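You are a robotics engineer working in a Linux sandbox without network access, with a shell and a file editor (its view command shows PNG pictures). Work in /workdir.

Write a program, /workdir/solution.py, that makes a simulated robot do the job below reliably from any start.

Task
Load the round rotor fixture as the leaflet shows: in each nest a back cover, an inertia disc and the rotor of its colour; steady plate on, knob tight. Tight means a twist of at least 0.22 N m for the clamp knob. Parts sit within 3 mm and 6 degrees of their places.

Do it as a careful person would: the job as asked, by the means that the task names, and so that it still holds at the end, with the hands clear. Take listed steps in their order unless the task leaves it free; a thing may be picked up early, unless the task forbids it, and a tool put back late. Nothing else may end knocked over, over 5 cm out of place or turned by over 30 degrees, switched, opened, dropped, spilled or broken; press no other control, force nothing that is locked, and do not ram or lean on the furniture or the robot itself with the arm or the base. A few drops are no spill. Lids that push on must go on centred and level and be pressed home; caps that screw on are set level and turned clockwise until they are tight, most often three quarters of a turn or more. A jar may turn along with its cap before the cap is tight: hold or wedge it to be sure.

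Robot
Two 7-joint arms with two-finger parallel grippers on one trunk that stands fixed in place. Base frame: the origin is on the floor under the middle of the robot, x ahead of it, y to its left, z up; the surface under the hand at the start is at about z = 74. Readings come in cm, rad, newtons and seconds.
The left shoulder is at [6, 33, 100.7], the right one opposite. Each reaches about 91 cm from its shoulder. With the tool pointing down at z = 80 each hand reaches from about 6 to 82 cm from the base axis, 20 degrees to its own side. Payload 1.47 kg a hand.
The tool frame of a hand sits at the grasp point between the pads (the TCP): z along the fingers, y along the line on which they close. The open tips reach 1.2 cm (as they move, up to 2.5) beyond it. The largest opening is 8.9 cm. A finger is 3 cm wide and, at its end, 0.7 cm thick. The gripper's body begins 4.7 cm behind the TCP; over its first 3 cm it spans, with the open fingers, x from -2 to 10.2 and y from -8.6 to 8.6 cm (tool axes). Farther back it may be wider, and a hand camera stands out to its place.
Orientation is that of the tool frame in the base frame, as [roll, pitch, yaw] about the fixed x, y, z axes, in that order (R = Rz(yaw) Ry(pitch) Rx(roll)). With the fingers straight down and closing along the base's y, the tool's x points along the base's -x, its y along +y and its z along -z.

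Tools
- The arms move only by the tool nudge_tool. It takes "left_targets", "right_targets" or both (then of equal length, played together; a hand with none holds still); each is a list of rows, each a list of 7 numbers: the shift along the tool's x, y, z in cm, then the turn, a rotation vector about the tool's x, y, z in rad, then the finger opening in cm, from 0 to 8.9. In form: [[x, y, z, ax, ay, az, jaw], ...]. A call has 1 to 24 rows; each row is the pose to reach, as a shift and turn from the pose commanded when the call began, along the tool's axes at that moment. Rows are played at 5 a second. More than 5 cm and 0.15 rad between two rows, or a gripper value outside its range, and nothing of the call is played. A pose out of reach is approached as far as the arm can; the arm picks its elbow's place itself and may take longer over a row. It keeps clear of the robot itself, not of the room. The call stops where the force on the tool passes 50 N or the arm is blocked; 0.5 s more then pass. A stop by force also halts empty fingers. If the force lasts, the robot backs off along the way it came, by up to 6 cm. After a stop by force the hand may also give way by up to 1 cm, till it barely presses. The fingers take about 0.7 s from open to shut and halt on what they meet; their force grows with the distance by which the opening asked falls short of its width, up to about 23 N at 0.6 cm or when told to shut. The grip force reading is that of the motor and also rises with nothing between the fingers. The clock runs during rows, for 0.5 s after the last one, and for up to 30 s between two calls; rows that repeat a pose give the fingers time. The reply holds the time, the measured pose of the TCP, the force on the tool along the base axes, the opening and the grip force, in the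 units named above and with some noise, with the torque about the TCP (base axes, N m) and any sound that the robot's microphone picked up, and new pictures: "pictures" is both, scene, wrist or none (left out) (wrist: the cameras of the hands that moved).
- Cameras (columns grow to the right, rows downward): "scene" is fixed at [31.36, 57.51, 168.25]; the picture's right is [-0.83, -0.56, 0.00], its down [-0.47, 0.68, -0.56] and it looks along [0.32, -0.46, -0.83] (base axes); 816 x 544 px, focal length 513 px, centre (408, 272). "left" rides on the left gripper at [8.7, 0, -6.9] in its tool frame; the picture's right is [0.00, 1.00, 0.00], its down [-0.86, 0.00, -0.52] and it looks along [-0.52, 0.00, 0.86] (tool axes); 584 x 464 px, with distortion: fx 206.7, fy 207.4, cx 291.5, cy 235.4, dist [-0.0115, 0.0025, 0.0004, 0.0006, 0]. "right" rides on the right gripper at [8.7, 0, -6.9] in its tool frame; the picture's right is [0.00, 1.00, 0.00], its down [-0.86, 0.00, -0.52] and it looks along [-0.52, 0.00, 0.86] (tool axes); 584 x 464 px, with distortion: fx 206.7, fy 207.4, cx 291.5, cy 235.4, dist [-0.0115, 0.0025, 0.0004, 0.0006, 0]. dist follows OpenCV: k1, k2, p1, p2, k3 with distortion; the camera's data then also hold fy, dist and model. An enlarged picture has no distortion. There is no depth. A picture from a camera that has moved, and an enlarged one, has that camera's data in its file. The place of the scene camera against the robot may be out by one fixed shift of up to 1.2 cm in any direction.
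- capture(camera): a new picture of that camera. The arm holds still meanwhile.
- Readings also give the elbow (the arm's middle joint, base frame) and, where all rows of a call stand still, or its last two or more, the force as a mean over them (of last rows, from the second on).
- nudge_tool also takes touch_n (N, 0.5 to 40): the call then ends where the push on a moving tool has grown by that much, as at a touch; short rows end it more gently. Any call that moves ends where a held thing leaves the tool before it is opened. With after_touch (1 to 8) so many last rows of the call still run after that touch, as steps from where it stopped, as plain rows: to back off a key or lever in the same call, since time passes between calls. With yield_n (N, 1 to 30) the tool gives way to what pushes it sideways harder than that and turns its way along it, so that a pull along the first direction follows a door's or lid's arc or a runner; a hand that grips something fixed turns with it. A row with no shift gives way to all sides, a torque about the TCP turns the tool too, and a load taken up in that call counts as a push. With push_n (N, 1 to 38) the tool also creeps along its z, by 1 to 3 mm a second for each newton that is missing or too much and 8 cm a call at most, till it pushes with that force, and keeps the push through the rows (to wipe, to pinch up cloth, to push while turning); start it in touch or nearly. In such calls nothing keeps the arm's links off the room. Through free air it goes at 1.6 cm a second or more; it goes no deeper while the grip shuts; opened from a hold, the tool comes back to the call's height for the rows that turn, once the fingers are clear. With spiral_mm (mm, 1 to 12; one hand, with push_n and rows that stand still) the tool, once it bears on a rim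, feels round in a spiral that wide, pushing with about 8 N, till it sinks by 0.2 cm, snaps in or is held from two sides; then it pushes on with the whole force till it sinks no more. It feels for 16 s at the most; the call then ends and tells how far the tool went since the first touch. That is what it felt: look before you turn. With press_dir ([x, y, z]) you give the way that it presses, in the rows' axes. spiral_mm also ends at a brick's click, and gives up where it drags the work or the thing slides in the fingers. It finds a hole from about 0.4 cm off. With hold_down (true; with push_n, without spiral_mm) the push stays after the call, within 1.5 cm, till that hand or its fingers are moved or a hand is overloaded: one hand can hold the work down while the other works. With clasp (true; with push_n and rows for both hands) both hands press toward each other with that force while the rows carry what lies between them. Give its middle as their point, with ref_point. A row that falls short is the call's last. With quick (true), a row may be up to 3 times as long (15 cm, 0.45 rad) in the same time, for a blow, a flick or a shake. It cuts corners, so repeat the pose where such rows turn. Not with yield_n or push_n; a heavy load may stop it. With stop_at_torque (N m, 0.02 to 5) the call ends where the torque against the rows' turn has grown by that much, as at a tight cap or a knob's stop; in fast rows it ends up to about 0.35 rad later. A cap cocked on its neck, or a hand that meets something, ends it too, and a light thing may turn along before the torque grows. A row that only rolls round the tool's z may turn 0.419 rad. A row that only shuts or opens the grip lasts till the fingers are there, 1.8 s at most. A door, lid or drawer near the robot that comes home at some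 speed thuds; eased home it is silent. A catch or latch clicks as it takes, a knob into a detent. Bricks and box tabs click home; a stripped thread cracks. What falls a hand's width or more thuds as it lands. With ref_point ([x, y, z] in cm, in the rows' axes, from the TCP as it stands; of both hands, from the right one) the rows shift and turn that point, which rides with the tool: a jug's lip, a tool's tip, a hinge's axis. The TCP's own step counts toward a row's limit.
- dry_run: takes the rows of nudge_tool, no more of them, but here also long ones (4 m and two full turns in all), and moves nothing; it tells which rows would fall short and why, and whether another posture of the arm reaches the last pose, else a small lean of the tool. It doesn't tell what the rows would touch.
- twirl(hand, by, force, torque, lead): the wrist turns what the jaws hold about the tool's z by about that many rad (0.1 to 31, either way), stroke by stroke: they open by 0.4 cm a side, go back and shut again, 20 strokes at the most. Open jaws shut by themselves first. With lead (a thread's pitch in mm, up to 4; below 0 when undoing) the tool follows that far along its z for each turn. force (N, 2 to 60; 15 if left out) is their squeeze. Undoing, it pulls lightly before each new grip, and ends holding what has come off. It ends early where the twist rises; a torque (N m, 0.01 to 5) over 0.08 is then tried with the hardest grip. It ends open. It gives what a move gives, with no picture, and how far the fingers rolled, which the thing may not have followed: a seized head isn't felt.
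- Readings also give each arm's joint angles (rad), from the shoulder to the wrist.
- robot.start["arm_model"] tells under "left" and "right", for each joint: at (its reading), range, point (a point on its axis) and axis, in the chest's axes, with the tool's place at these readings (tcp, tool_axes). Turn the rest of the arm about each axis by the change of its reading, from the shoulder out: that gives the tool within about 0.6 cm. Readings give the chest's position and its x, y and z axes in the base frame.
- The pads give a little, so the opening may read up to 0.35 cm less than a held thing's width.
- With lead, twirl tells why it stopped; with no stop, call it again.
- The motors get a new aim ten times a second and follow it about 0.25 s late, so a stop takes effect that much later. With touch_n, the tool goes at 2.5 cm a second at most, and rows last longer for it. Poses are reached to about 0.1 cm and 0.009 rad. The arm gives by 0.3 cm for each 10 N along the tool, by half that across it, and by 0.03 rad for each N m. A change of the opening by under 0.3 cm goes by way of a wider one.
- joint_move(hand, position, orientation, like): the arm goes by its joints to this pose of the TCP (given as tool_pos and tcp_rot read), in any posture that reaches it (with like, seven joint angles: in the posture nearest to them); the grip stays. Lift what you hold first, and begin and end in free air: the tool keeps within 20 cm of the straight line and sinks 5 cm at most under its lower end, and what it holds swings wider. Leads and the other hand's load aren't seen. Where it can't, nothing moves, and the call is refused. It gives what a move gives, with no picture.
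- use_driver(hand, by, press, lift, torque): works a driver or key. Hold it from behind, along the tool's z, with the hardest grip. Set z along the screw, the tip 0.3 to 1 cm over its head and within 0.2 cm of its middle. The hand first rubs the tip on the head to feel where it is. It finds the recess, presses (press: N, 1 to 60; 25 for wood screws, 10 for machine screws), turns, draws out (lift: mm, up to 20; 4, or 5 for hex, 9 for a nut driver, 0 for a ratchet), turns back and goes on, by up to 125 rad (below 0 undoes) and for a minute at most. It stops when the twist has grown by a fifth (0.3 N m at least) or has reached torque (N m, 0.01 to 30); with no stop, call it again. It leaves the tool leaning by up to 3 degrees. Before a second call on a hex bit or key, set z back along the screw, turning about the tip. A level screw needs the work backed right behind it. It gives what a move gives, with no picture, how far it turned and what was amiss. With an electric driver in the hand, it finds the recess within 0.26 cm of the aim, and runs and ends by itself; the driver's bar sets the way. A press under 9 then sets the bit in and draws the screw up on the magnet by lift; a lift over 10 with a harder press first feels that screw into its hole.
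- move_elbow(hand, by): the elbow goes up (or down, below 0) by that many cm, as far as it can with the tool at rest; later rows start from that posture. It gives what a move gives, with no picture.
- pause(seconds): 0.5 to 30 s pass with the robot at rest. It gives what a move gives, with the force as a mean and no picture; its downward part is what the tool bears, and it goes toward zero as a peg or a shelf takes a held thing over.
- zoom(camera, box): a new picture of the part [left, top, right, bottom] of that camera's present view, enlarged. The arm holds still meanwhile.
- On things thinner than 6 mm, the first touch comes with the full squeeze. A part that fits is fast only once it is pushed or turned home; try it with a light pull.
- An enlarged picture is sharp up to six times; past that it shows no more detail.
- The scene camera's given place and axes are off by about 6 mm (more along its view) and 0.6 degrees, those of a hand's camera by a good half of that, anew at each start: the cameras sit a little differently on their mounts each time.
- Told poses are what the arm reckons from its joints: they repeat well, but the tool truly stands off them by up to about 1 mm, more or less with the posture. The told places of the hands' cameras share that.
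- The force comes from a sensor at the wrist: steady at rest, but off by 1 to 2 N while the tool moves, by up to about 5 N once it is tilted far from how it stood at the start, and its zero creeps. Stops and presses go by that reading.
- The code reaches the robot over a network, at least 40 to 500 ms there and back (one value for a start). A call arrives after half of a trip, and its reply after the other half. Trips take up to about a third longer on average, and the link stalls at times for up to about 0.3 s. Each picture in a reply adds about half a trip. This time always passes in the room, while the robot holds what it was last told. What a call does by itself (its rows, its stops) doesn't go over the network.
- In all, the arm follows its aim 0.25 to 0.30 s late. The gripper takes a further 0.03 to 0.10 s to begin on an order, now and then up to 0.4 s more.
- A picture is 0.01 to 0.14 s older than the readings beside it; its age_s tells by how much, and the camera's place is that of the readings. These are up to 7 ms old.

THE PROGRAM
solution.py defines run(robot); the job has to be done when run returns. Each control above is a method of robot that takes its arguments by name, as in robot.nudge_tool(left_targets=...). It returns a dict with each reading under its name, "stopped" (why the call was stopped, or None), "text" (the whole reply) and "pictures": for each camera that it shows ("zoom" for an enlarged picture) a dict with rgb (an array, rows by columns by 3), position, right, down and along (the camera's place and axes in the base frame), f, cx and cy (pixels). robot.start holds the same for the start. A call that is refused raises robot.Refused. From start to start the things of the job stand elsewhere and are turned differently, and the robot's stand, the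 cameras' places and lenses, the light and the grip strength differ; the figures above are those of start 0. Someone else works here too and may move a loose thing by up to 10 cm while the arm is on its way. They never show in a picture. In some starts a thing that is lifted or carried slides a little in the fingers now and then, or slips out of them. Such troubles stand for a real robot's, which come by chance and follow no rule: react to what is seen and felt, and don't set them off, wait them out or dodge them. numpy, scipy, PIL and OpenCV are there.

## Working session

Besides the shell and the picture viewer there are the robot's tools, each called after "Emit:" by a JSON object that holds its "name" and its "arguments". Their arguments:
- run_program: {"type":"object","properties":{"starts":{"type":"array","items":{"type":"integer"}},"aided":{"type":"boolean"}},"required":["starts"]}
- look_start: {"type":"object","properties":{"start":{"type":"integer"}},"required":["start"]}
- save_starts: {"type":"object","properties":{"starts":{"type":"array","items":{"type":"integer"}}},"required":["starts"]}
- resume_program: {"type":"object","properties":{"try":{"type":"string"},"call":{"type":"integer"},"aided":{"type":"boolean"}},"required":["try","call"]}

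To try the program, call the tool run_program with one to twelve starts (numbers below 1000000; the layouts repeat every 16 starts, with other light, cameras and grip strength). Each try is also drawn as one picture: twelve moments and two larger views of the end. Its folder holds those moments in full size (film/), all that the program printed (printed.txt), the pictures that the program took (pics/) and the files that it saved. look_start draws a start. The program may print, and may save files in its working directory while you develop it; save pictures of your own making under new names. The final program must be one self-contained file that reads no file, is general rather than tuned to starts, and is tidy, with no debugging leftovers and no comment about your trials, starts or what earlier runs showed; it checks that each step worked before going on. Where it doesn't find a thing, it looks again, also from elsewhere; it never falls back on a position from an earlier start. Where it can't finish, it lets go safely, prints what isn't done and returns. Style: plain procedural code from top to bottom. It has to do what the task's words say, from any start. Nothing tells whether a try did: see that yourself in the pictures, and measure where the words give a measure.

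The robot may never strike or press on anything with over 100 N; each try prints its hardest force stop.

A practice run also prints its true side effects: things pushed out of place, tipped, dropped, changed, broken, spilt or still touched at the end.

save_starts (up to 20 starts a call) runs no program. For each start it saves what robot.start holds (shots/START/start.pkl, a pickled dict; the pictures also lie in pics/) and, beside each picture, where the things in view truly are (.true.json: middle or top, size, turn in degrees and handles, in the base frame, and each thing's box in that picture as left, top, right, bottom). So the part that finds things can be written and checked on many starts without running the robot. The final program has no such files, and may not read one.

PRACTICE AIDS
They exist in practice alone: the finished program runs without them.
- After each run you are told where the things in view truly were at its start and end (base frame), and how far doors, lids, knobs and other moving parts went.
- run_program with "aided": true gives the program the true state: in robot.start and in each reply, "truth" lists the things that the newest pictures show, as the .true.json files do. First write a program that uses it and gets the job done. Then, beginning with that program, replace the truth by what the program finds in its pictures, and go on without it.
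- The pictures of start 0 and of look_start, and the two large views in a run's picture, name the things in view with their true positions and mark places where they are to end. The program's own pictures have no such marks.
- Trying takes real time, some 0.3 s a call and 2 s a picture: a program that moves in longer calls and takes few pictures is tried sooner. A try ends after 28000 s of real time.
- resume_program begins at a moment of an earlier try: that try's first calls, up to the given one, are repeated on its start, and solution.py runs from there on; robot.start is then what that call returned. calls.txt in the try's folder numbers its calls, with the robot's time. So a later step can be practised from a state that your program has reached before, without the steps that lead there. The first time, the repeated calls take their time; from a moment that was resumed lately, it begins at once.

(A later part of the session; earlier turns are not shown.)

```bash
cd /workdir && sed -n 1010,1562p solution.py
```

```text
    body = np.concatenate(gripper_solids(8.9))
    middle = middle_of(kind, frame)
    top = (points_at(kind, frame)[:, 2].max() - middle[2]) / 2
    sightings, misses = [], 0
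    for roll in (0.4, -1.2, 1.9, -2.3):
        poses = [viewpoint(hand, middle, top + height, roll, 0.2) for height in (10, 14, 19, 24)]
        pose = next((p for p in poses if clearance(heights, arm_points(hand, p, body)) > 1.5), None)
        if pose is None or not travel(robot, hand, pose):
            continue
        match = examine(robot, hand, kind, frame)
        if match and match['quality'] > 0.6:
            if any(spread(match, earlier) < 0.7 for earlier in sightings):
                match = max(sightings + [match], key=lambda m: m['support'])
                remember(kind, match['frame'], match['quality'])
                return
            sightings.append(match)
        else:
            misses += 1
        if misses > 1 + len(sightings):
            return


def search(robot, kind, first):
    """Look below a hand, then at the table and the fixture from many sides, till no part of a kind is missing."""
    other = 'right' if first == 'left' else 'left'
    below, centre = np.r_[hands[first]['aim'][:2], room['fixture'][2, 3]], room['fixture'][:3, 3]
    near = [(first, viewpoint(first, point, 22, *way), point[:2] + [[-16], [16]])
            for point, way in zip((below, below, centre, centre), ROUND_VIEWS[1::2] + ROUND_VIEWS[::2])]
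    wide = [(hand, lookout(hand, index), work_area(hand)) for index in range(len(LOOKOUTS)) for hand in (first, other)]
    leads = []
    for hand, pose, area in near[:1] + wide[:2] + near[1:] + wide[2:]:
        set_jaws(robot, hand, 8.9)
        if not travel(robot, hand, pose):
            continue
        view = overview(robot, hand, area)
        for match in take_stock(view, area):
            if match['kind'] == kind and missing(kind) and is_new(view, match):
                confirm(robot, hand, kind, match['frame'])
        fresh = hunt(view, kind, area) if missing(kind) else []
        leads += fresh
        for match in fresh[:4]:
            if missing(kind) and sum(lead['support'] for lead in leads if spread(lead, match) < 1.2) > 45:
                leads = [lead for lead in leads if spread(lead, match) >= 1.2]
                confirm(robot, hand, kind, match['frame'])
        if not missing(kind):
            return


# Planning a grip

REGRIP = 20


def home_frame(fixture, kind, nest):
    if kind in ('plate', 'knob'):
        return fixture @ rigid(z=POST_SHOULDER + (HEIGHT['plate'] if kind == 'knob' else 0))
    height = {'cover': 0, 'disc': 1.3}.get(kind, 0.4)
    return fixture @ rigid(yaw=nest * 2 * PI / 3) @ rigid(NEST_RADIUS, 0, height)


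def alike(kind, frame):
    """The frames in which a part looks as it does in this one."""
    period = SYMMETRY.get(kind, (PI / 12,))[0]
    return [frame @ rigid(yaw=k * period) for k in range(round(2 * PI / period))]


def top_grips(kind):
    """Grips from a part's top, straight or leaning, deep or shallow: (drawback, its frame in the tool's)."""
    grips = []
    for tilt, shallow in product((0, 0.18, 0.36), (0, 0.35)):
        inset = min(INSET[kind] + 2 * np.sin(tilt), 0.9)
        tips = rigid(*upright(0, 0, GRIP_HEIGHT[kind] + shallow, TURN[kind], tilt))
        grips.append((8 * tilt + 12 * shallow, inverse(tips @ rigid(inset, 0, -tip_depth(WIDTH[kind])))))
    return grips


def spoke_grips():
    """Grips across a spoke of the plate when it lies upside down. From the steepest it can be turned over."""
    grips = []
    for tilt in (0.96, 0.5, 0):
        corner = rigid(*upright(5 - 1.15 * np.tan(tilt), 0, -1.15, PI, tilt))
        grips.append((0, inverse(rigid(roll=PI) @ corner @ rigid(1.5, 0, -tip_depth(SPOKE_WIDTH)))))
    return grips


def side_grips(kind):
    """Grips from the side or from below for a part that has fallen over, stopping short of its far side and end.

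    A rotor is taken by its core, where it is balanced, or else by its shaft or by the stub under its core.
    """
    if kind == 'plate':
        return spoke_grips()
    grips = []
    tilts = [0.6, 0.78, 0.96, 1.2, 1.39, PI / 2] + [PI - tilt for tilt in (1.39, 1.2, 0.96, 0.78, 0.6, 0.36, 0.18, 0)]
    for tilt, way, (side, end) in product(tilts, (1, -1), ((0.3, 0.2), (0.8, 0.2), (1.15, 0.2), (0.3, 1.1))):
        tool = rigid(*upright(0, 0, 0, 0, way * tilt))
        tips = apply(tool, [[x, 0, tip_depth(WIDTH[kind])] for x in (-1.6, 1.6)])
        x = way * (RADIUS[kind] - side - (way * tips[:, 0]).max())
        if kind not in COLOURS:
            places = [(0, end - tips[:, 2].min() if tilt <= PI / 2 else HEIGHT[kind] - end - tips[:, 2].max())]
        else:
            core = (STUB_LENGTH + CORE_TOP[kind] - np.cos(tilt)) / 2 + 0.2 - end - tips[:, 2].mean()
            shaft = GRIP_HEIGHT[kind] + end - tips[:, 2].min()
            stub = STUB_LENGTH - 0.25 - tips[:, 2].max()
            places = [(0, core)] * (side < 1 and tilt < 2.7) + [(3, shaft)] * (tilt < 1.6)
            places += [(8, stub)] * (1.5 < tilt < 2.4 and side < 1 and end < 1)
        for drawback, z in places:
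            grip = inverse(rigid(yaw=TURN[kind]) @ rigid(x, 0, z) @ tool)
            grips.append((drawback + 3 * (side + end) + abs(tilt - 0.9), grip))
    return grips


def width(kind, grip):
    """How wide a part is where a grip holds it."""
    if kind == 'plate' and grip[2, 2] > 0:
        return SPOKE_WIDTH
    height = apply(inverse(grip), 2 * UP)[2]
    if kind not in COLOURS or height > CORE_TOP[kind]:
        return WIDTH[kind]
    return 2 * RADIUS[kind] if height > 1.4 else STUB_WIDTH


def best_pose(hand, kind, frames, grip, heights, rise):
    """Of the hand's poses that hold a part in one of some frames, the easiest: (cost, pose, frame)."""
    body = np.concatenate(gripper_solids(width(kind, grip) + 1.2))
    best = (np.inf, None, None)
    for frame in frames:
        pose = hand_pose(hand, frame @ inverse(grip))
        spare = min(spare_reach(hand, pose), spare_reach(hand, raised(pose, rise)))
        if spare > 0:
            tight, roomy = (clearance(h, arm_points(hand, pose, body)) for h in heights)
            cost = 0.3 * (pose[5] - bearing(hand, pose)) ** 2 + 4 * abs(pose[3] - PI)
            cost += 2 * (roomy < 0) + max(0, 3 - spare) / 2
            cost += 5 * sum(np.linalg.norm((pose - bad) * [1, 1, 1, 5, 5, 5]) < 2 for bad in room['bad poses'])
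            if tight > -0.15 and cost < best[0]:
                best = (cost, pose, frame)
    return best


def margins(without=None):
    heights = height_map(without)
    return widened(heights, 0.25), widened(heights, 1.25)


def approach(kind):
    """How far above its place a part is lined up."""
    return {'cover': 1.8, 'disc': 1.8, 'plate': STUD_TOP - POST_SHOULDER + 1.3, 'knob': 3.2}.get(kind, 6.8)


def ways_to_lay(kind, grip, margin):
    """How a part can be laid on the table from a grip, as near to upright as that allows:
    the number of further regrips that it will need, and its frames."""
    body = np.concatenate(gripper_solids(width(kind, grip) + 1.2))
    for regrips, rest in enumerate(rests(kind)):
        frames = [frame for frame in (rest, rest @ rigid(yaw=PI))
                  if -(frame @ inverse(grip))[2, 2] > np.cos(STEEPEST)
                  and apply(frame @ inverse(grip), body)[:, 2].min() > margin]
        if frames:
            return regrips, frames
    return np.inf, []


def fit_to_insert(kind, grip):
    """Whether a grip will do to put a part home. The camera must not see a rotor from its end."""
    if kind in COLOURS:
        return grip[0, 2] < 0.45
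    return -grip[2, 2] > (0.999 if kind == 'knob' else 0.9)


def ways_to_take(thing, nest, heights):
    """Each way to take a part up: (cost, hand, its pose, grip, whether the part can go straight home)."""
    kind = thing['kind']
    rise = max(6, approach(kind) + 2)
    ways = []
    for grips in (top_grips, side_grips):
        for hand, (drawback, grip) in product(hands, grips(kind)):
            cost, pose, _ = best_pose(hand, kind, alike(kind, thing['frame']), grip, heights, rise)
            if pose is None:
                continue
            homes = alike(kind, home_frame(hands[hand]['fixture'], kind, nest))
            onward = best_pose(hand, kind, homes, grip, heights, approach(kind) + 0.5)[0]
            direct = onward < np.inf and fit_to_insert(kind, grip)
            cost += drawback - 0.05 * pose[1] * SIDE[hand]
            cost += onward if direct else REGRIP * (1 + ways_to_lay(kind, grip, 0.15)[0])
            if cost < np.inf:
                ways.append((cost, hand, pose, grip, direct))
        if ways:
            break
    return ways


def resting_place(hand, nest):
    """A free spot for the held part, if possible one from which it gets on well toward a given nest.

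    A rotor that is held from its top can only go back to where it stood.
    """
    load = hands[hand]['load']
    kind = load['kind']
    regrips, layings = ways_to_lay(kind, load['frame'], -0.1)
    heights = margins()
    taken = widened(np.where(room['top'], height_map(), 200).astype(np.float32), 3)
    outline = np.concatenate(solids_of(kind))
    spots = sorted(product(range(34, 70, 4), range(-48, 49, 4)),
                   key=lambda spot: apart(spot, hands[hand]['aim']) + apart(spot, room['fixture'][:, 3]) / 2)
    free = []
    for spot in spots:
        frames = [rigid(*spot, room['table'], yaw=k * PI / 6) @ laying for k in range(12) for laying in layings]
        frames = [frame for frame in frames if clearance(taken, apply(settled(kind, frame), outline)) > -0.3]
        cost, _, frame = best_pose(hand, kind, frames, load['frame'], heights, approach(kind) + 1.5)
        if cost < 1.5:
            free.append(frame)
            laid = {'kind': kind, 'frame': settled(kind, frame)}
            if nest is None or any(way[0] < REGRIP * (regrips + 0.5) for way in ways_to_take(laid, nest, heights)):
                return frame
    return free[0] if free else load['origin']


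# Handling a part

def nearest_alike(kind, frame, model):
    """A part's frame, turned about its axis to be like another as far as its shape allows."""
    period = SYMMETRY.get(kind, (1e-6,))[0]
    turn = heading(inverse(frame) @ model)
    return frame @ rigid(yaw=turn - wrap(turn, period))


def holds(hand):
    return abs(hands[hand]['gap'] - hands[hand]['load']['width']) < 0.45


def finger_depth(kind, frame, pose):
    """How far the fingertips are below a part's highest point."""
    tips = apply(rigid(*pose), [[x, 0, tip_depth(WIDTH[kind])] for x in (-1, 1)])
    return points_at(kind, frame)[:, 2].max() - tips[:, 2].min()


def let_go(robot, hand):
    """Open the fingers a little and draw the hand up, clear of the part."""
    state = hands[hand]
    load, state['load'] = state['load'], None
    set_jaws(robot, hand, max(load['width'], state['gap']) + 1.2)
    lift(robot, hand, finger_depth(load['kind'], rigid(*state['aim']) @ load['frame'], state['aim']) + 2.5)


def draw_out(robot, hand):
    """Pull a rotor by its stub, which gives too little hold to carry it, a little way out of a gap."""
    state = hands[hand]
    load = state['load']
    heights, body = margins()[0], np.concatenate(gripper_solids(STUB_WIDTH + 1.2))
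    step = np.r_[-0.5 * load['origin'][:2, 2], 0.05, 0, 0, 0]
    goal = state['aim']
    for _ in range(6):
        if clearance(heights, arm_points(hand, goal + step, body)) > -0.15:
            goal = goal + step
    move(robot, hand, [goal], 0.3, touch_n=8)
    remember(load['kind'], rigid(*measured(hand)) @ load['frame'])


def pick(robot, hand, thing, pose, grip):
    """Take a part up. False if it is not where it was seen, does not come along or was only drawn out."""
    kind = thing['kind']
    state = hands[hand]
    above = finger_depth(kind, thing['frame'], pose) + 2.5
    set_jaws(robot, hand, width(kind, grip) + 1.6)
    if not travel(robot, hand, raised(pose, headroom(hand, pose, above + 1))):
        room['bad poses'].append(pose)
        return False
    match = examine(robot, hand, kind, thing['frame'], thing)
    forget(thing)
    if not match:
        return False
    frame = nearest_alike(kind, match['frame'], rigid(*pose) @ grip)
    planned, pose = pose, hand_pose(hand, frame @ inverse(grip))
    if np.linalg.norm((pose - planned) * [1, 1, 1, 5, 5, 1]) > 0.8:
        remember(kind, frame, match['quality'])
        return False
    if move(robot, hand, [raised(pose, above - 1.5)]) and move(robot, hand, [pose], 0.5, touch_n=6):
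        tool = rigid(*measured(hand))
        held = inverse(tool) @ frame
        held[1, 3] = 0
        state['load'] = {'kind': kind, 'frame': held, 'width': width(kind, grip), 'origin': tool @ held}
        set_jaws(robot, hand, 0)
        if holds(hand) and state['load']['width'] == STUB_WIDTH:
            draw_out(robot, hand)
        elif holds(hand) and lift(robot, hand, 4.5 if kind in COLOURS else 3, 1) and holds(hand):
            return True
        let_go(robot, hand)
    else:
        lift(robot, hand, above)
    room['bad poses'].append(pose)
    return False


def check_load(view, hand):
    """See how the part sits in the fingers now, where it may have slid or swung. False if it is not seen."""
    load = hands[hand]['load']
    kind = load['kind']
    pads = rigid(z=tip_depth(WIDTH[kind]) - 0.5)
    slides = np.arange(0, grip_depth(load), 0.35)
    best, score = None, 0
    for swing in (0, 0.1, -0.1, 0.22, -0.22, 0.4, -0.4):
        for slide in slides:
            frame = pads @ rigid(pitch=swing) @ inverse(pads) @ load['frame'] @ rigid(z=-slide)
            match = fit(view, kind, view['tool'] @ frame, HELD, 0.3)
            if match['quality'] - 0.3 * abs(swing) > score:
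                best, score = match, match['quality'] - 0.3 * abs(swing)
        if score > 0.7:
            break
    if score < 0.5:
        return False
    load['frame'] = inverse(view['tool']) @ nearest_alike(kind, best['frame'], view['tool'] @ load['frame'])
    return True


def load_points(hand):
    state = hands[hand]
    return points_at(state['load']['kind'], rigid(*state['aim']) @ state['load']['frame'])


def set_down(robot, hand, nest=None):
    """Put the held part down on a free spot, or straight down if no way leads there, and let it go."""
    state = hands[hand]
    load = state['load']
    kind = load['kind']
    pose = hand_pose(hand, resting_place(hand, nest) @ inverse(load['frame']))
    if not travel(robot, hand, raised(pose, approach(kind) + 1.5)):
        pose = np.r_[state['aim'][:2], pose[2], state['aim'][3:]]
    if holds(hand) and lower(robot, hand, pose, 1.2):
        frame = rigid(*measured(hand)) @ load['frame']
        remember(kind, settled(kind, frame))
        if tips_over(kind, frame):
            set_jaws(robot, hand, 4.5)
    let_go(robot, hand)


def seen_home(view, hand, kind, nest):
    """Where the held part is to go, judged by what it goes on as the same view shows it."""
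    state = hands[hand]
    fixture = state['fixture']
    carried = solids_at(kind, view['tool'] @ state['load']['frame'])
    home = home_frame(fixture, kind, nest)
    base = next((t for t in things if t['home'] and t['kind'] == ('cover' if kind == 'disc' else 'disc')
                 and apart(t['frame'][:, 3], home[:, 3]) < 1), None)
    if base:
        match = fit(unobstructed(view, points_at(base['kind'], base['frame']), base, carried),
                    base['kind'], base['frame'], FLAT, 0.25)
        home[:2, 3] = (match if match['quality'] > 0.25 else base)['frame'][:2, 3]
        return home
    match = fit(unobstructed(view, apply(fixture, drum(10, 0, 0.4)), None, carried), 'fixture', fixture,
                (0.05, 0.05, 0.02, 1e-3, 1e-3, 0.003), 0.2)
    return home_frame(match['frame'], kind, nest) if match['quality'] > 0.2 else home


def line_up(robot, hand, nest):
    """Bring the held part over its place. Gives the hand's pose with the part home, or None."""
    state = hands[hand]
    load = state['load']
    kind = load['kind']
    heights = margins()
    home = home_frame(state['fixture'], kind, nest)
    _, pose, home = best_pose(hand, kind, alike(kind, home), load['frame'], heights, approach(kind))
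    if pose is None or not travel(robot, hand, raised(pose, approach(kind))):
        return None
    for _ in range(3):
        around = drum(4.2, 0, 0) + home[:3, 3]
        view = look(robot, hand, np.r_[load_points(hand), around], 0.6)
        if not (holds(hand) and check_load(view, hand)):
            return None
        goal = seen_home(view, hand, kind, nest)
        goal = min(alike(kind, goal), key=lambda f: abs(heading(inverse(f) @ home)))
        before = pose
        _, pose, _ = best_pose(hand, kind, [goal], load['frame'], heights, approach(kind) - 0.5)
        if pose is None or not move(robot, hand, [raised(pose, approach(kind))], 1):
            return None
        if np.linalg.norm((pose - before)[:3]) < 0.4 and np.linalg.norm((pose - before)[3:]) < 0.04:
            return pose
    return None


def press(robot, hand, force, spiral=None):
    state = hands[hand]
    options = {'spiral_mm': spiral} if spiral else {}
    down = (rigid(*state['aim'])[:3, :3].T @ -UP).tolist()
    note(robot.nudge_tool(**{hand + '_targets': [[0, 0, 0, 0, 0, 0, state['jaw']]] * 3},
                          push_n=force, press_dir=down, **options))
    state['aim'] = measured(hand)


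def lower(robot, hand, pose, short):
    """Lower the held part to a pose, feeling for the hole if it stops more than `short` above it."""
    kind = hands[hand]['load']['kind']
    for attempt in range(3):
        if attempt:
            press(robot, hand, 8, 3)
            pose = np.r_[hands[hand]['aim'][:2], pose[2:]]
        else:
            move(robot, hand, [raised(pose, approach(kind) - 0.8)], 0.5, touch_n=6)
        if holds(hand) and measured(hand)[2] > pose[2] + (short if attempt else 0):
            move(robot, hand, [raised(pose, -1)], 0.15, touch_n=6)
        if not holds(hand):
            return False
        if measured(hand)[2] < pose[2] + short:
            return True
    return False


def twist_withstood(robot, hand):
    """Turn the knob on in short steps with the hardest grip. Gives the twist that it then withstands at rest."""
    set_jaws(robot, hand, 0)
    twists = [0]
    while len(twists) < 16 and min(twists[-2:]) < 1.4 * TIGHT:
        move(robot, hand, [hands[hand]['aim'] - [0, 0, 0, 0, 0, 0.04]], turn=0.02)
        twists.append(readings[hand + '_wrist_torque'][2])
    return np.median(twists[-3:])


def screw_on(robot, hand, home):
    """Turn the knob, which stands on the stud, till it is tight, and let it go. False if it fell off."""
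    state = hands[hand]
    on_axis = apply(home, (GRIP_HEIGHT['knob'] + 0.4 + tip_depth(WIDTH['knob'])) * UP)
    for _ in range(12):
        stopped = note(robot.twirl(hand=hand, by=10, force=15, torque=1.2 * TIGHT, lead=1.25)) or ''
        state['aim'], state['jaw'] = measured(hand), state['gap']
        tight = 'torque' in stopped and twist_withstood(robot, hand) > TIGHT
        if tight or 'nothing' in stopped:
            let_go(robot, hand)
            return tight
        set_jaws(robot, hand, WIDTH['knob'] + 1.6)
        move(robot, hand, [upright(*on_axis, state['aim'][5])], 0.3)
    let_go(robot, hand)
    raise RuntimeError('the knob does not go tight')


def inspect(robot, hand, kind, home):
    """Look at a part that was let go in its place. True if it sits as it should; it is then listed."""
    points = points_at(kind, home)
    view = unobstructed(look(robot, hand, points, 1), points)
    guesses = [home] + guesses_near(view, kind, home, 0.4)
    match = max((fit(view, kind, guess, FLAT, 0.3) for guess in guesses), key=lambda m: m['quality'])
    seated = match['quality'] > 0.42 and apart(match['frame'][:, 3], home[:, 3]) < (0.45 if kind in COLOURS else 0.22)
    if seated:
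        remember(kind, match['frame'], home=True)
    return seated


def put_home(robot, hand, nest):
    """Fit the held part into its place. True once it is seen to sit there."""
    state = hands[hand]
    kind = state['load']['kind']
    for _ in range(3):
        pose = line_up(robot, hand, nest)
        if pose is None:
            break
        home = rigid(*pose) @ state['load']['frame']
        if lower(robot, hand, pose, 1.1 if kind == 'knob' else 0.22):
            if kind != 'knob':
                let_go(robot, hand)
                return inspect(robot, hand, kind, home)
            tight = screw_on(robot, hand, home)
            if tight and not inspect(robot, hand, kind, home):
                raise RuntimeError('the knob is tight but is not seen in its place')
            return tight
        lift(robot, hand, pose[2] + approach(kind) - state['aim'][2], 1)
    if holds(hand):
        set_down(robot, hand)
    else:
        let_go(robot, hand)
    return False


def urgency(thing):
    """Parts that lie on the fixture or on others go first, doubtful sightings last."""
    middle = middle_of(thing['kind'], thing['frame'])
    return 100 * (apart(middle, room['fixture'][:, 3]) < 12) + 3 * middle[2] + 10 * min(thing['quality'], 0.75)


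def load_part(robot, kind, nest):
    hand = USUAL_HAND[kind]
    dead_ends = 0
    for _ in range(20):
        if missing(kind):
            search(robot, kind, hand)
        ways = [(cost - urgency(thing), *way, thing) for thing in loose_things(kind)
                for cost, *way in ways_to_take(thing, nest, margins(thing))]
        if not ways:
            dead_ends += 1
            if dead_ends > 2:
                raise RuntimeError('no hand can take a part up' if loose_things(kind) else 'a part was not found')
            forget(*loose_things(kind))
            continue
        _, hand, pose, grip, direct, thing = min(ways, key=lambda way: way[0])
        if pick(robot, hand, thing, pose, grip):
            if not direct:
                set_down(robot, hand, nest)
            elif put_home(robot, hand, nest):
                return
    raise RuntimeError('a part would not go in')


# The job

def get_ready(robot):
    note(robot.start)
    room.update({'table': 74.0, 'backdrop': 0, 'bad poses': []})
    for hand, state in hands.items():
        lens = robot.start['pictures'][hand]
        camera = rigid(*lens['position'])
        camera[:3, :3] = Rotation.from_matrix(np.c_[lens['right'], lens['down'], lens['along']]).as_matrix()
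        state.update(aim=measured(hand), jaw=8.9, load=None, lens=lens, mount=inverse(rigid(*measured(hand))) @ camera)
    for hand in hands:
        move(robot, hand, [lookout(hand, 0)])
    find_fixture(robot)
    for hand, state in hands.items():
        if 'overview' not in state:
            state['overview'] = overview(robot, hand, work_area(hand))
    map_table([state['overview'] for state in hands.values()])
    for hand in ('right', 'left'):
        calibrate(robot, hand)
    room['fixture'] = hands['left']['fixture']
    room['table'] = np.mean([state['fixture'][2, 3] for state in hands.values()]) - PLATTER_HEIGHT
    map_table([state['overview'] for state in hands.values()])
    for hand, state in hands.items():
        take_stock(state['overview'], work_area(hand))
    for kind in PARTS:
        if missing(kind):
            search(robot, kind, USUAL_HAND[kind])


def stand_clear(robot):
    for hand in sorted(hands, key=lambda h: hands[h]['aim'][2]):
        if hands[hand]['load']:
            set_down(robot, hand)
        park(robot, hand)


def run(robot):
    steps = [(kind, nest, f'{kind} in the {colour} nest')
             for kind in ('cover', 'disc') for nest, colour in enumerate(COLOURS)]
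    steps += [(colour, nest, f'{colour} rotor') for nest, colour in enumerate(COLOURS)]
    steps += [('plate', 0, 'steady plate'), ('knob', 0, 'clamp knob')]
    try:
        get_ready(robot)
        while steps:
            load_part(robot, *steps[0][:2])
            steps.pop(0)
    except (RuntimeError, robot.Refused) as trouble:
        print(f'Stopped: {trouble}. Not done: ' + ', '.join(step[2] for step in steps) + '.')
    try:
        stand_clear(robot)
    except (RuntimeError, robot.Refused) as trouble:
        print(f'The hands are not clear: {trouble}.')
    if not steps:
        print('The fixture is loaded and the knob is tight.')
```

Emit:
{"name": "run_program", "arguments": {"starts": [300,301,302,303,304,305,306,307,308,309,310,311], "aided": false}}

```text
start 300: the program ran to its end; ended at 699 s after 296 calls; force stops 0; side effects: none; picture: runs/045_start300/film.png
truly, at the start (base frame, cm): small back cover middle [41.8, 17.5, 74.9], turned -83.0 degrees; small inertia disc middle [74.2, 12.1, 74.7], turned -173.0 degrees; red banded short rotor middle [67.4, -27.0, 80.8], turned -114.0 degrees; small back cover middle [52.7, 23.5, 74.9], turned -108.0 degrees; small inertia disc middle [62.0, 24.6, 74.7], turned -48.0 degrees; yellow banded short rotor middle [72.4, -16.1, 80.8], turned -114.0 degrees; small back cover middle [50.6, 42.8, 74.9], turned -58.0 degrees; small inertia disc middle [64.2, 34.8, 74.7], turned 124.0 degrees; blue banded short rotor middle [69.9, -21.5, 80.8], turned -114.0 degrees; steady plate middle [47.3, -23.1, 75.1], turned 63.0 degrees; clamp knob middle [65.7, -36.6, 75.2], turned 8.0 degrees
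truly, at the end (base frame, cm): small back cover middle [55.3, -5.2, 77.5], turned 150.0 degrees; small inertia disc middle [55.2, -5.2, 78.6], turned -108.0 degrees; red banded short rotor middle [55.2, 6.2, 83.2], turned -70.0 degrees; small back cover middle [55.2, 6.2, 77.5], turned 30.0 degrees; small inertia disc middle [55.2, 6.2, 78.6], turned 56.0 degrees; yellow banded short rotor middle [65.2, 0.6, 83.2], turned -103.0 degrees; small back cover middle [65.2, 0.6, 77.5], turned -90.0 degrees; small inertia disc middle [65.2, 0.6, 78.6], turned 157.0 degrees; blue banded short rotor middle [55.2, -5.2, 83.2], turned -88.0 degrees; steady plate middle [57.7, -0.9, 87.9], turned 150.0 degrees; clamp knob middle [58.5, 0.5, 90.2], turned 26.0 degrees
The fixture is loaded and the knob is tight.

start 301: the program ran to its end; ended at 696 s after 308 calls; force stops 0; side effects: none; picture: runs/045_start301/film.png
truly, at the start (base frame, cm): small back cover middle [52.0, 25.5, 74.9], turned 116.0 degrees; small inertia disc middle [69.6, 29.6, 74.7], turned 63.0 degrees; red banded short rotor middle [63.1, -24.8, 80.8], turned -107.0 degrees; small back cover middle [58.5, 38.3, 74.9], turned -85.0 degrees; small inertia disc middle [45.3, 37.3, 74.7], turned 107.0 degrees; yellow banded short rotor middle [66.6, -13.3, 80.8], turned -107.0 degrees; small back cover middle [47.5, 48.7, 74.9], turned -24.0 degrees; small inertia disc middle [57.2, 48.1, 74.7], turned -103.0 degrees; blue banded short rotor middle [64.9, -19.1, 80.8], turned -107.0 degrees; steady plate middle [38.3, -15.4, 75.1], turned -46.0 degrees; clamp knob middle [53.0, -32.6, 75.2], turned 144.0 degrees
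truly, at the end (base frame, cm): small back cover middle [55.3, -0.2, 77.5], turned -31.0 degrees; small inertia disc middle [55.2, -0.3, 78.6], turned -62.0 degrees; red banded short rotor middle [55.3, 11.2, 83.2], turned -50.0 degrees; small back cover middle [55.2, 11.2, 77.5], turned 30.0 degrees; small inertia disc middle [55.3, 11.2, 78.6], turned -164.0 degrees; yellow banded short rotor middle [65.2, 5.5, 83.2], turned -111.0 degrees; small back cover middle [65.1, 5.5, 77.5], turned 0.0 degrees; small inertia disc middle [65.2, 5.5, 78.6], turned -87.0 degrees; blue banded short rotor middle [55.2, -0.2, 83.2], turned -94.0 degrees; steady plate middle [57.7, 7.0, 87.9], turned 29.0 degrees; clamp knob middle [58.5, 5.5, 90.2], turned 164.0 degrees
The fixture is loaded and the knob is tight.

start 302: the program ran to its end; ended at 641 s after 286 calls; force stops 0; side effects: none; picture: runs/045_start302/film.png
truly, at the start (base frame, cm): small back cover middle [44.2, 17.5, 74.9], turned -108.0 degrees; small inertia disc middle [75.9, -3.3, 74.7], turned -90.0 degrees; red banded short rotor middle [66.2, -34.7, 80.8], turned -70.0 degrees; small back cover middle [59.6, 21.9, 74.9], turned -135.0 degrees; small inertia disc middle [68.7, 20.3, 74.7], turned 95.0 degrees; yellow banded short rotor middle [62.0, -23.4, 80.8], turned -70.0 degrees; small back cover middle [65.4, 41.5, 74.9], turned 26.0 degrees; small inertia disc middle [61.3, 33.2, 74.7], turned 58.0 degrees; blue banded short rotor middle [64.1, -29.0, 80.8], turned -70.0 degrees; steady plate middle [34.8, -8.1, 75.1], turned 12.0 degrees; clamp knob middle [48.5, -49.5, 75.2], turned 33.0 degrees
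truly, at the end (base frame, cm): small back cover middle [55.3, -5.2, 77.5], turned 150.0 degrees; small inertia disc middle [55.3, -5.3, 78.6], turned -115.0 degrees; red banded short rotor middle [55.2, 6.2, 83.2], turned 35.0 degrees; small back cover middle [55.2, 6.2, 77.5], turned 30.0 degrees; small inertia disc middle [55.2, 6.2, 78.6], turned 69.0 degrees; yellow banded short rotor middle [65.1, 0.5, 83.2], turned -25.0 degrees; small back cover middle [65.2, 0.5, 77.5], turned 0.0 degrees; small inertia disc middle [65.1, 0.5, 78.6], turned 30.0 degrees; blue banded short rotor middle [55.3, -5.3, 83.2], turned -48.0 degrees; steady plate middle [57.7, 1.9, 87.9], turned 30.0 degrees; clamp knob middle [58.5, 0.5, 90.2], turned 72.0 degrees
The fixture is loaded and the knob is tight.

start 303: the program ran to its end; ended at 680 s after 287 calls; force stops 0; side effects: none; picture: runs/045_start303/film.png
truly, at the start (base frame, cm): small back cover middle [58.3, 20.0, 74.9], turned -76.0 degrees; small inertia disc middle [43.1, 16.0, 74.7], turned -151.0 degrees; red banded short rotor middle [71.0, -36.3, 80.8], turned -75.0 degrees; small back cover middle [70.9, 29.4, 74.9], turned -81.0 degrees; small inertia disc middle [76.0, 11.7, 74.7], turned -125.0 degrees; yellow banded short rotor middle [68.0, -24.7, 80.8], turned -75.0 degrees; small back cover middle [60.0, 39.3, 74.9], turned -157.0 degrees; small inertia disc middle [49.8, 32.6, 74.7], turned 136.0 degrees; blue banded short rotor middle [69.5, -30.5, 80.8], turned -75.0 degrees; steady plate middle [43.4, -25.4, 75.1], turned -96.0 degrees; clamp knob middle [54.9, -31.5, 75.2], turned -32.0 degrees
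truly, at the end (base frame, cm): small back cover middle [55.3, -10.2, 77.5], turned 150.0 degrees; small inertia disc middle [55.3, 1.2, 78.6], turned -162.0 degrees; red banded short rotor middle [55.3, 1.2, 83.2], turned -48.0 degrees; small back cover middle [55.2, 1.2, 77.5], turned 30.0 degrees; small inertia disc middle [55.3, -10.2, 78.6], turned -161.0 degrees; yellow banded short rotor middle [65.2, -4.5, 83.2], turned -24.0 degrees; small back cover middle [65.2, -4.5, 77.5], turned -180.0 degrees; small inertia disc middle [65.2, -4.5, 78.6], turned 110.0 degrees; blue banded short rotor middle [55.3, -10.2, 83.2], turned -50.0 degrees; steady plate middle [60.2, -4.5, 87.9], turned -90.0 degrees; clamp knob middle [58.5, -4.5, 90.2], turned -21.0 degrees
The fixture is loaded and the knob is tight.

start 304: the program ran to its end; ended at 751 s after 304 calls; force stops 0; side effects: none; picture: runs/045_start304/film.png
truly, at the start (base frame, cm): small back cover middle [66.7, 22.5, 74.9], turned -89.0 degrees; small inertia disc middle [73.4, -2.6, 74.7], turned -49.0 degrees; red banded short rotor middle [64.9, -34.3, 80.8], turned -92.0 degrees; small back cover middle [55.7, 33.1, 74.9], turned -116.0 degrees; small inertia disc middle [59.3, 18.4, 74.7], turned -73.0 degrees; yellow banded short rotor middle [65.3, -22.3, 80.8], turned -92.0 degrees; small back cover middle [60.7, 43.3, 74.9], turned -56.0 degrees; small inertia disc middle [33.9, 33.3, 74.7], turned 99.0 degrees; blue banded short rotor middle [65.1, -28.3, 80.8], turned -92.0 degrees; steady plate middle [50.9, -20.8, 75.1], turned 14.0 degrees; clamp knob middle [77.3, -27.2, 75.2], turned -112.0 degrees
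truly, at the end (base frame, cm): small back cover middle [55.2, -5.3, 77.5], turned 150.0 degrees; small inertia disc middle [55.3, 6.2, 78.6], turned -74.0 degrees; red banded short rotor middle [55.3, 6.2, 83.2], turned 28.0 degrees; small back cover middle [55.3, 6.2, 77.5], turned 30.0 degrees; small inertia disc middle [65.1, 0.4, 78.6], turned -21.0 degrees; yellow banded short rotor middle [65.1, 0.5, 83.2], turned -106.0 degrees; small back cover middle [65.2, 0.5, 77.5], turned -90.0 degrees; small inertia disc middle [55.2, -5.3, 78.6], turned -20.0 degrees; blue banded short rotor middle [55.2, -5.3, 83.2], turned -61.0 degrees; steady plate middle [57.7, 1.9, 87.9], turned 30.0 degrees; clamp knob middle [58.5, 0.5, 90.2], turned -111.0 degrees
The fixture is loaded and the knob is tight.

start 305: the program ran to its end; ended at 795 s after 310 calls; force stops 0; side effects: none; picture: runs/045_start305/film.png
truly, at the start (base frame, cm): small back cover middle [57.2, 14.2, 74.9], turned -102.0 degrees; small inertia disc middle [39.6, 3.9, 74.7], turned 141.0 degrees; red banded short rotor middle [65.7, -41.0, 80.8], turned -104.0 degrees; small back cover middle [42.4, 14.3, 74.9], turned -84.0 degrees; small inertia disc middle [67.9, 21.2, 74.7], turned -87.0 degrees; yellow banded short rotor middle [68.6, -29.4, 80.8], turned -104.0 degrees; small back cover middle [38.9, 39.5, 74.9], turned -162.0 degrees; small inertia disc middle [63.3, 38.2, 74.7], turned 128.0 degrees; blue banded short rotor middle [67.1, -35.2, 80.8], turned -104.0 degrees; steady plate middle [44.3, -38.5, 75.1], turned -119.0 degrees; clamp knob middle [43.4, -17.6, 75.2], turned -68.0 degrees
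truly, at the end (base frame, cm): small back cover middle [55.2, -10.3, 77.5], turned 150.0 degrees; small inertia disc middle [65.1, -4.5, 78.6], turned 108.0 degrees; red banded short rotor middle [55.3, 1.3, 83.2], turned -136.0 degrees; small back cover middle [55.3, 1.2, 77.5], turned -60.0 degrees; small inertia disc middle [55.2, -10.3, 78.6], turned -147.0 degrees; yellow banded short rotor middle [65.1, -4.5, 83.2], turned -110.0 degrees; small back cover middle [65.1, -4.5, 77.5], turned -180.0 degrees; small inertia disc middle [55.3, 1.3, 78.6], turned -159.0 degrees; blue banded short rotor middle [55.2, -10.3, 83.2], turned -73.0 degrees; steady plate middle [60.2, -4.4, 87.9], turned -90.0 degrees; clamp knob middle [58.5, -4.5, 90.2], turned -109.0 degrees
The fixture is loaded and the knob is tight.

start 306: the program ran to its end; ended at 719 s after 304 calls; force stops 0; side effects: none; picture: runs/045_start306/film.png
truly, at the start (base frame, cm): small back cover middle [57.2, 15.0, 74.9], turned -78.0 degrees; small inertia disc middle [77.1, 7.1, 74.7], turned 101.0 degrees; red banded short rotor middle [69.8, -36.0, 80.8], turned -99.0 degrees; small back cover middle [62.2, 27.2, 74.9], turned 72.0 degrees; small inertia disc middle [68.5, 13.5, 74.7], turned -82.0 degrees; yellow banded short rotor middle [71.6, -24.2, 80.8], turned -99.0 degrees; small back cover middle [60.9, 41.7, 74.9], turned -160.0 degrees; small inertia disc middle [71.9, 31.3, 74.7], turned 147.0 degrees; blue banded short rotor middle [70.7, -30.1, 80.8], turned -99.0 degrees; steady plate middle [50.9, -26.7, 75.1], turned -168.0 degrees; clamp knob middle [42.0, -39.5, 75.2], turned 14.0 degrees; short rotor holder middle [70.7, -30.1, 75.4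], turned -99.0 degrees
truly, at the end (base frame, cm): small back cover middle [70.2, -4.4, 77.5], turned -180.0 degrees; small inertia disc middle [60.2, -10.1, 78.6], turned 109.0 degrees; red banded short rotor middle [60.3, 1.2, 83.2], turned -66.0 degrees; small back cover middle [60.2, -10.1, 77.5], turned -30.0 degrees; small inertia disc middle [60.2, 1.2, 78.6], turned 19.0 degrees; yellow banded short rotor middle [70.2, -4.4, 83.2], turned -112.0 degrees; small back cover middle [60.2, 1.2, 77.5], turned -60.0 degrees; small inertia disc middle [70.2, -4.4, 78.6], turned -139.0 degrees; blue banded short rotor middle [60.2, -10.1, 83.2], turned -70.0 degrees; steady plate middle [65.2, -4.5, 87.9], turned -90.0 degrees; clamp knob middle [63.5, -4.5, 90.2], turned 22.0 degrees
The fixture is loaded and the knob is tight.

start 307: the program ran to its end; ended at 654 s after 272 calls; force stops 0; side effects: none; picture: runs/045_start307/film.png
truly, at the start (base frame, cm): small back cover middle [52.7, 20.4, 74.9], turned -72.0 degrees; small inertia disc middle [42.1, 5.7, 74.7], turned -45.0 degrees; red banded short rotor middle [70.1, -34.1, 80.8], turned -82.0 degrees; small back cover middle [43.2, 18.9, 74.9], turned -112.0 degrees; small inertia disc middle [63.5, 20.9, 74.7], turned -109.0 degrees; yellow banded short rotor middle [68.5, -22.2, 80.8], turned -82.0 degrees; small back cover middle [49.3, 32.2, 74.9], turned -88.0 degrees; small inertia disc middle [63.5, 39.3, 74.7], turned 121.0 degrees; blue banded short rotor middle [69.3, -28.1, 80.8], turned -82.0 degrees; steady plate middle [36.9, -12.8, 75.1], turned 145.0 degrees; clamp knob middle [48.5, -36.0, 75.2], turned 3.0 degrees
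truly, at the end (base frame, cm): small back cover middle [55.3, -5.2, 77.5], turned 150.0 degrees; small inertia disc middle [55.2, -5.1, 78.6], turned -108.0 degrees; red banded short rotor middle [55.2, 6.2, 83.2], turned 19.0 degrees; small back cover middle [55.2, 6.2, 77.5], turned 30.0 degrees; small inertia disc middle [55.3, 6.2, 78.6], turned -9.0 degrees; yellow banded short rotor middle [65.2, 0.5, 83.2], turned -97.0 degrees; small back cover middle [65.2, 0.5, 77.5], turned -90.0 degrees; small inertia disc middle [65.2, 0.5, 78.6], turned 146.0 degrees; blue banded short rotor middle [55.2, -5.1, 83.2], turned -64.0 degrees; steady plate middle [57.7, -0.8, 87.9], turned 150.0 degrees; clamp knob middle [58.5, 0.5, 90.2], turned 25.0 degrees
The fixture is loaded and the knob is tight.

start 308: the program ran to its end; ended at 771 s after 297 calls; force stops 0; side effects: none; picture: runs/045_start308/film.png
truly, at the start (base frame, cm): small back cover middle [52.2, 18.3, 74.9], turned -62.0 degrees; small inertia disc middle [64.2, 17.7, 74.7], turned -61.0 degrees; red banded short rotor middle [70.2, -34.1, 80.8], turned -88.0 degrees; small back cover middle [68.3, 27.1, 74.9], turned -148.0 degrees; small inertia disc middle [71.9, 18.1, 74.7], turned -59.0 degrees; yellow banded short rotor middle [69.7, -22.1, 80.8], turned -88.0 degrees; small back cover middle [51.7, 43.1, 74.9], turned 128.0 degrees; small inertia disc middle [54.4, 32.9, 74.7], turned -17.0 degrees; blue banded short rotor middle [70.0, -28.1, 80.8], turned -88.0 degrees; steady plate middle [34.4, -25.7, 75.1], turned 127.0 degrees; clamp knob middle [54.2, -42.6, 75.2], turned 173.0 degrees
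truly, at the end (base frame, cm): small back cover middle [55.2, -5.3, 77.5], turned -120.0 degrees; small inertia disc middle [55.2, -5.3, 78.6], turned -140.0 degrees; red banded short rotor middle [55.3, 6.2, 83.2], turned 23.0 degrees; small back cover middle [55.2, 6.2, 77.5], turned -60.0 degrees; small inertia disc middle [55.3, 6.2, 78.6], turned 50.0 degrees; yellow banded short rotor middle [65.2, 0.6, 83.2], turned -121.0 degrees; small back cover middle [65.2, 0.6, 77.5], turned 90.0 degrees; small inertia disc middle [65.2, 0.6, 78.6], turned -42.0 degrees; blue banded short rotor middle [55.2, -5.3, 83.2], turned -54.0 degrees; steady plate middle [57.7, -0.9, 87.9], turned 150.0 degrees; clamp knob middle [58.5, 0.5, 90.2], turned -153.0 degrees
The fixture is loaded and the knob is tight.

start 309: the program ran to its end; ended at 627 s after 271 calls; force stops 0; side effects: none; picture: runs/045_start309/film.png
truly, at the start (base frame, cm): small back cover middle [51.7, 20.1, 74.9], turned -84.0 degrees; small inertia disc middle [66.9, 19.2, 74.7], turned -170.0 degrees; red banded short rotor middle [68.9, -28.4, 80.8], turned -75.0 degrees; small back cover middle [52.1, 32.0, 74.9], turned -68.0 degrees; small inertia disc middle [72.9, 27.6, 74.7], turned -121.0 degrees; yellow banded short rotor middle [65.7, -16.9, 80.8], turned -75.0 degrees; small back cover middle [54.1, 45.3, 74.9], turned -9.0 degrees; small inertia disc middle [37.0, 35.4, 74.7], turned 134.0 degrees; blue banded short rotor middle [67.3, -22.6, 80.8], turned -75.0 degrees; steady plate middle [47.5, -28.9, 75.1], turned 29.0 degrees; clamp knob middle [55.5, -48.2, 75.2], turned 38.0 degrees
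truly, at the end (base frame, cm): small back cover middle [55.3, -5.2, 77.5], turned 150.0 degrees; small inertia disc middle [55.3, -5.3, 78.6], turned 111.0 degrees; red banded short rotor middle [55.2, 6.2, 83.2], turned 26.0 degrees; small back cover middle [55.2, 6.2, 77.5], turned 30.0 degrees; small inertia disc middle [65.2, 0.4, 78.6], turned -154.0 degrees; yellow banded short rotor middle [65.2, 0.4, 83.2], turned -105.0 degrees; small back cover middle [65.2, 0.5, 77.5], turned 0.0 degrees; small inertia disc middle [55.2, 6.2, 78.6], turned 104.0 degrees; blue banded short rotor middle [55.3, -5.3, 83.2], turned -48.0 degrees; steady plate middle [57.6, 2.0, 87.9], turned 30.0 degrees; clamp knob middle [58.5, 0.5, 90.2], turned 70.0 degrees
The fixture is loaded and the knob is tight.

start 310: the program ran to its end; ended at 715 s after 308 calls; force stops 0; side effects: none; picture: runs/045_start310/film.png
truly, at the start (base frame, cm): small back cover middle [54.0, 13.2, 74.9], turned -92.0 degrees; small inertia disc middle [67.6, 14.6, 74.7], turned -59.0 degrees; red banded short rotor middle [73.7, -38.7, 80.8], turned -103.0 degrees; small back cover middle [54.8, 23.9, 74.9], turned 113.0 degrees; small inertia disc middle [66.5, 27.3, 74.7], turned -97.0 degrees; yellow banded short rotor middle [76.4, -27.0, 80.8], turned -103.0 degrees; small back cover middle [72.4, 38.4, 74.9], turned -176.0 degrees; small inertia disc middle [49.4, 39.2, 74.7], turned 154.0 degrees; blue banded short rotor middle [75.0, -32.8, 80.8], turned -103.0 degrees; steady plate middle [55.2, -24.8, 75.1], turned 106.0 degrees; clamp knob middle [56.1, -49.8, 75.2], turned -138.0 degrees
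truly, at the end (base frame, cm): small back cover middle [70.1, -4.5, 77.5], turned 180.0 degrees; small inertia disc middle [60.3, -10.3, 78.6], turned -128.0 degrees; red banded short rotor middle [60.2, 1.2, 83.2], turned -128.0 degrees; small back cover middle [60.2, -10.3, 77.5], turned -30.0 degrees; small inertia disc middle [60.2, 1.2, 78.6], turned -128.0 degrees; yellow banded short rotor middle [70.1, -4.5, 83.2], turned -105.0 degrees; small back cover middle [60.2, 1.2, 77.5], turned -60.0 degrees; small inertia disc middle [70.1, -4.5, 78.6], turned 0.0 degrees; blue banded short rotor middle [60.2, -10.3, 83.2], turned -70.0 degrees; steady plate middle [62.7, -5.9, 87.9], turned 150.0 degrees; clamp knob middle [63.5, -4.5, 90.2], turned -108.0 degrees
The fixture is loaded and the knob is tight.

start 311: the program ran to its end; ended at 712 s after 298 calls; force stops 0; side effects: none; picture: runs/045_start311/film.png
truly, at the start (base frame, cm): small back cover middle [54.4, 9.2, 74.9], turned 22.0 degrees; small inertia disc middle [74.3, 12.3, 74.7], turned -162.0 degrees; red banded short rotor middle [67.2, -38.1, 80.8], turned -70.0 degrees; small back cover middle [63.9, 8.9, 74.9], turned -65.0 degrees; small inertia disc middle [66.1, 20.6, 74.7], turned -70.0 degrees; yellow banded short rotor middle [63.1, -26.8, 80.8], turned -70.0 degrees; small back cover middle [63.7, 30.6, 74.9], turned 16.0 degrees; small inertia disc middle [42.1, 28.3, 74.7], turned -139.0 degrees; blue banded short rotor middle [65.2, -32.4, 80.8], turned -70.0 degrees; steady plate middle [40.5, -31.5, 75.1], turned 54.0 degrees; clamp knob middle [69.8, -49.1, 75.2], turned 30.0 degrees
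truly, at the end (base frame, cm): small back cover middle [70.2, -9.5, 77.5], turned 0.0 degrees; small inertia disc middle [60.2, -15.2, 78.6], turned -136.0 degrees; red banded short rotor middle [60.1, -3.8, 83.2], turned -42.0 degrees; small back cover middle [60.3, -15.2, 77.5], turned 60.0 degrees; small inertia disc middle [60.2, -3.8, 78.6], turned -84.0 degrees; yellow banded short rotor middle [70.2, -9.5, 83.2], turned -18.0 degrees; small back cover middle [60.2, -3.8, 77.5], turned 120.0 degrees; small inertia disc middle [70.2, -9.5, 78.6], turned -155.0 degrees; blue banded short rotor middle [60.2, -15.2, 83.2], turned -61.0 degrees; steady plate middle [62.7, -10.9, 87.9], turned 150.0 degrees; clamp knob middle [63.5, -9.5, 90.2], turned 24.0 degrees
The fixture is loaded and the knob is tight.
```

```bash
cd /workdir && cat /tmp/sheet2.py && cat /tmp/mont.py && for d in runs/045_start*; do echo "$d zooms $(ls $d/pics/*.png | wc -l) calls $(wc -l < $d/calls.txt)"; done; ls runs/045_start300; head -5 runs/045_start300/calls.txt | cut -c1-250
```

```text
import sys,glob,os,json
from PIL import Image, ImageDraw
w,h,W=100,80,20
rows=[]
for d in sys.argv[2:]:
    fs=sorted(glob.glob(d+'/pics/*_zoom.png'))[20:]
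    H=(len(fs)+W-1)//W
    M=Image.new('RGB',(w*W,h*H+14))
    ImageDraw.Draw(M).text((3,1),d,fill=(255,255,0))
    for i,f in enumerate(fs):
        im=Image.open(f).convert('RGB'); im.thumbnail((w,h))
        ImageDraw.Draw(im).text((2,1),os.path.basename(f)[:3],fill=(255,0,0))
        M.paste(im,(w*(i%W),14+h*(i//W)))
    rows.append(M)
T=Image.new('RGB',(w*W,sum(r.height for r in rows))); y=0
for r in rows: T.paste(r,(0,y)); y+=r.height
T.save(sys.argv[1])
import sys,glob
from PIL import Image, ImageDraw
dirs=sys.argv[2:]
ims=[]
for d in dirs:
    f=sorted(glob.glob(d+'/pics/*_zoom.png'))[-1]
    im=Image.open(f).convert('RGB'); im.thumbnail((400,320))
    ImageDraw.Draw(im).text((4,4),d.split('/')[-1],fill=(255,0,0))
    ims.append(im)
W=5 if len(ims)>6 else 3
H=(len(ims)+W-1)//W
M=Image.new('RGB',(400*W,320*H))
for i,im in enumerate(ims): M.paste(im,(400*(i%W),320*(i//W)))
M.save(sys.argv[1])
runs/045_start300 zooms 62 calls 296
runs/045_start301 zooms 66 calls 308
runs/045_start302 zooms 56 calls 286
runs/045_start303 zooms 61 calls 287
runs/045_start304 zooms 71 calls 304
runs/045_start305 zooms 61 calls 310
runs/045_start306 zooms 62 calls 304
runs/045_start307 zooms 56 calls 272
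runs/045_start308 zooms 61 calls 297
runs/045_start309 zooms 56 calls 271
runs/045_start310 zooms 58 calls 308
runs/045_start311 zooms 57 calls 298
calls.txt
film
film.png
pics
printed.txt
solution.py
1 5.5 s nudge_tool
2 8.2 s nudge_tool
3 13.7 s nudge_tool
4 16.4 s nudge_tool
5 17.4 s nudge_tool
```

```bash
cd /workdir && python3 /tmp/mont.py /tmp/end045.png runs/045_start* ; python3 -c "
from PIL import Image
print(Image.open('/tmp/end045.png').size)"
```

```text
(2000, 960)
```

```bash
cd /workdir && python3 /tmp/sheet2.py /tmp/a.png runs/045_start30[0-5] && python3 /tmp/sheet2.py /tmp/b.png runs/045_start30[6-9] runs/045_start31*
```

```text
(no output)
```

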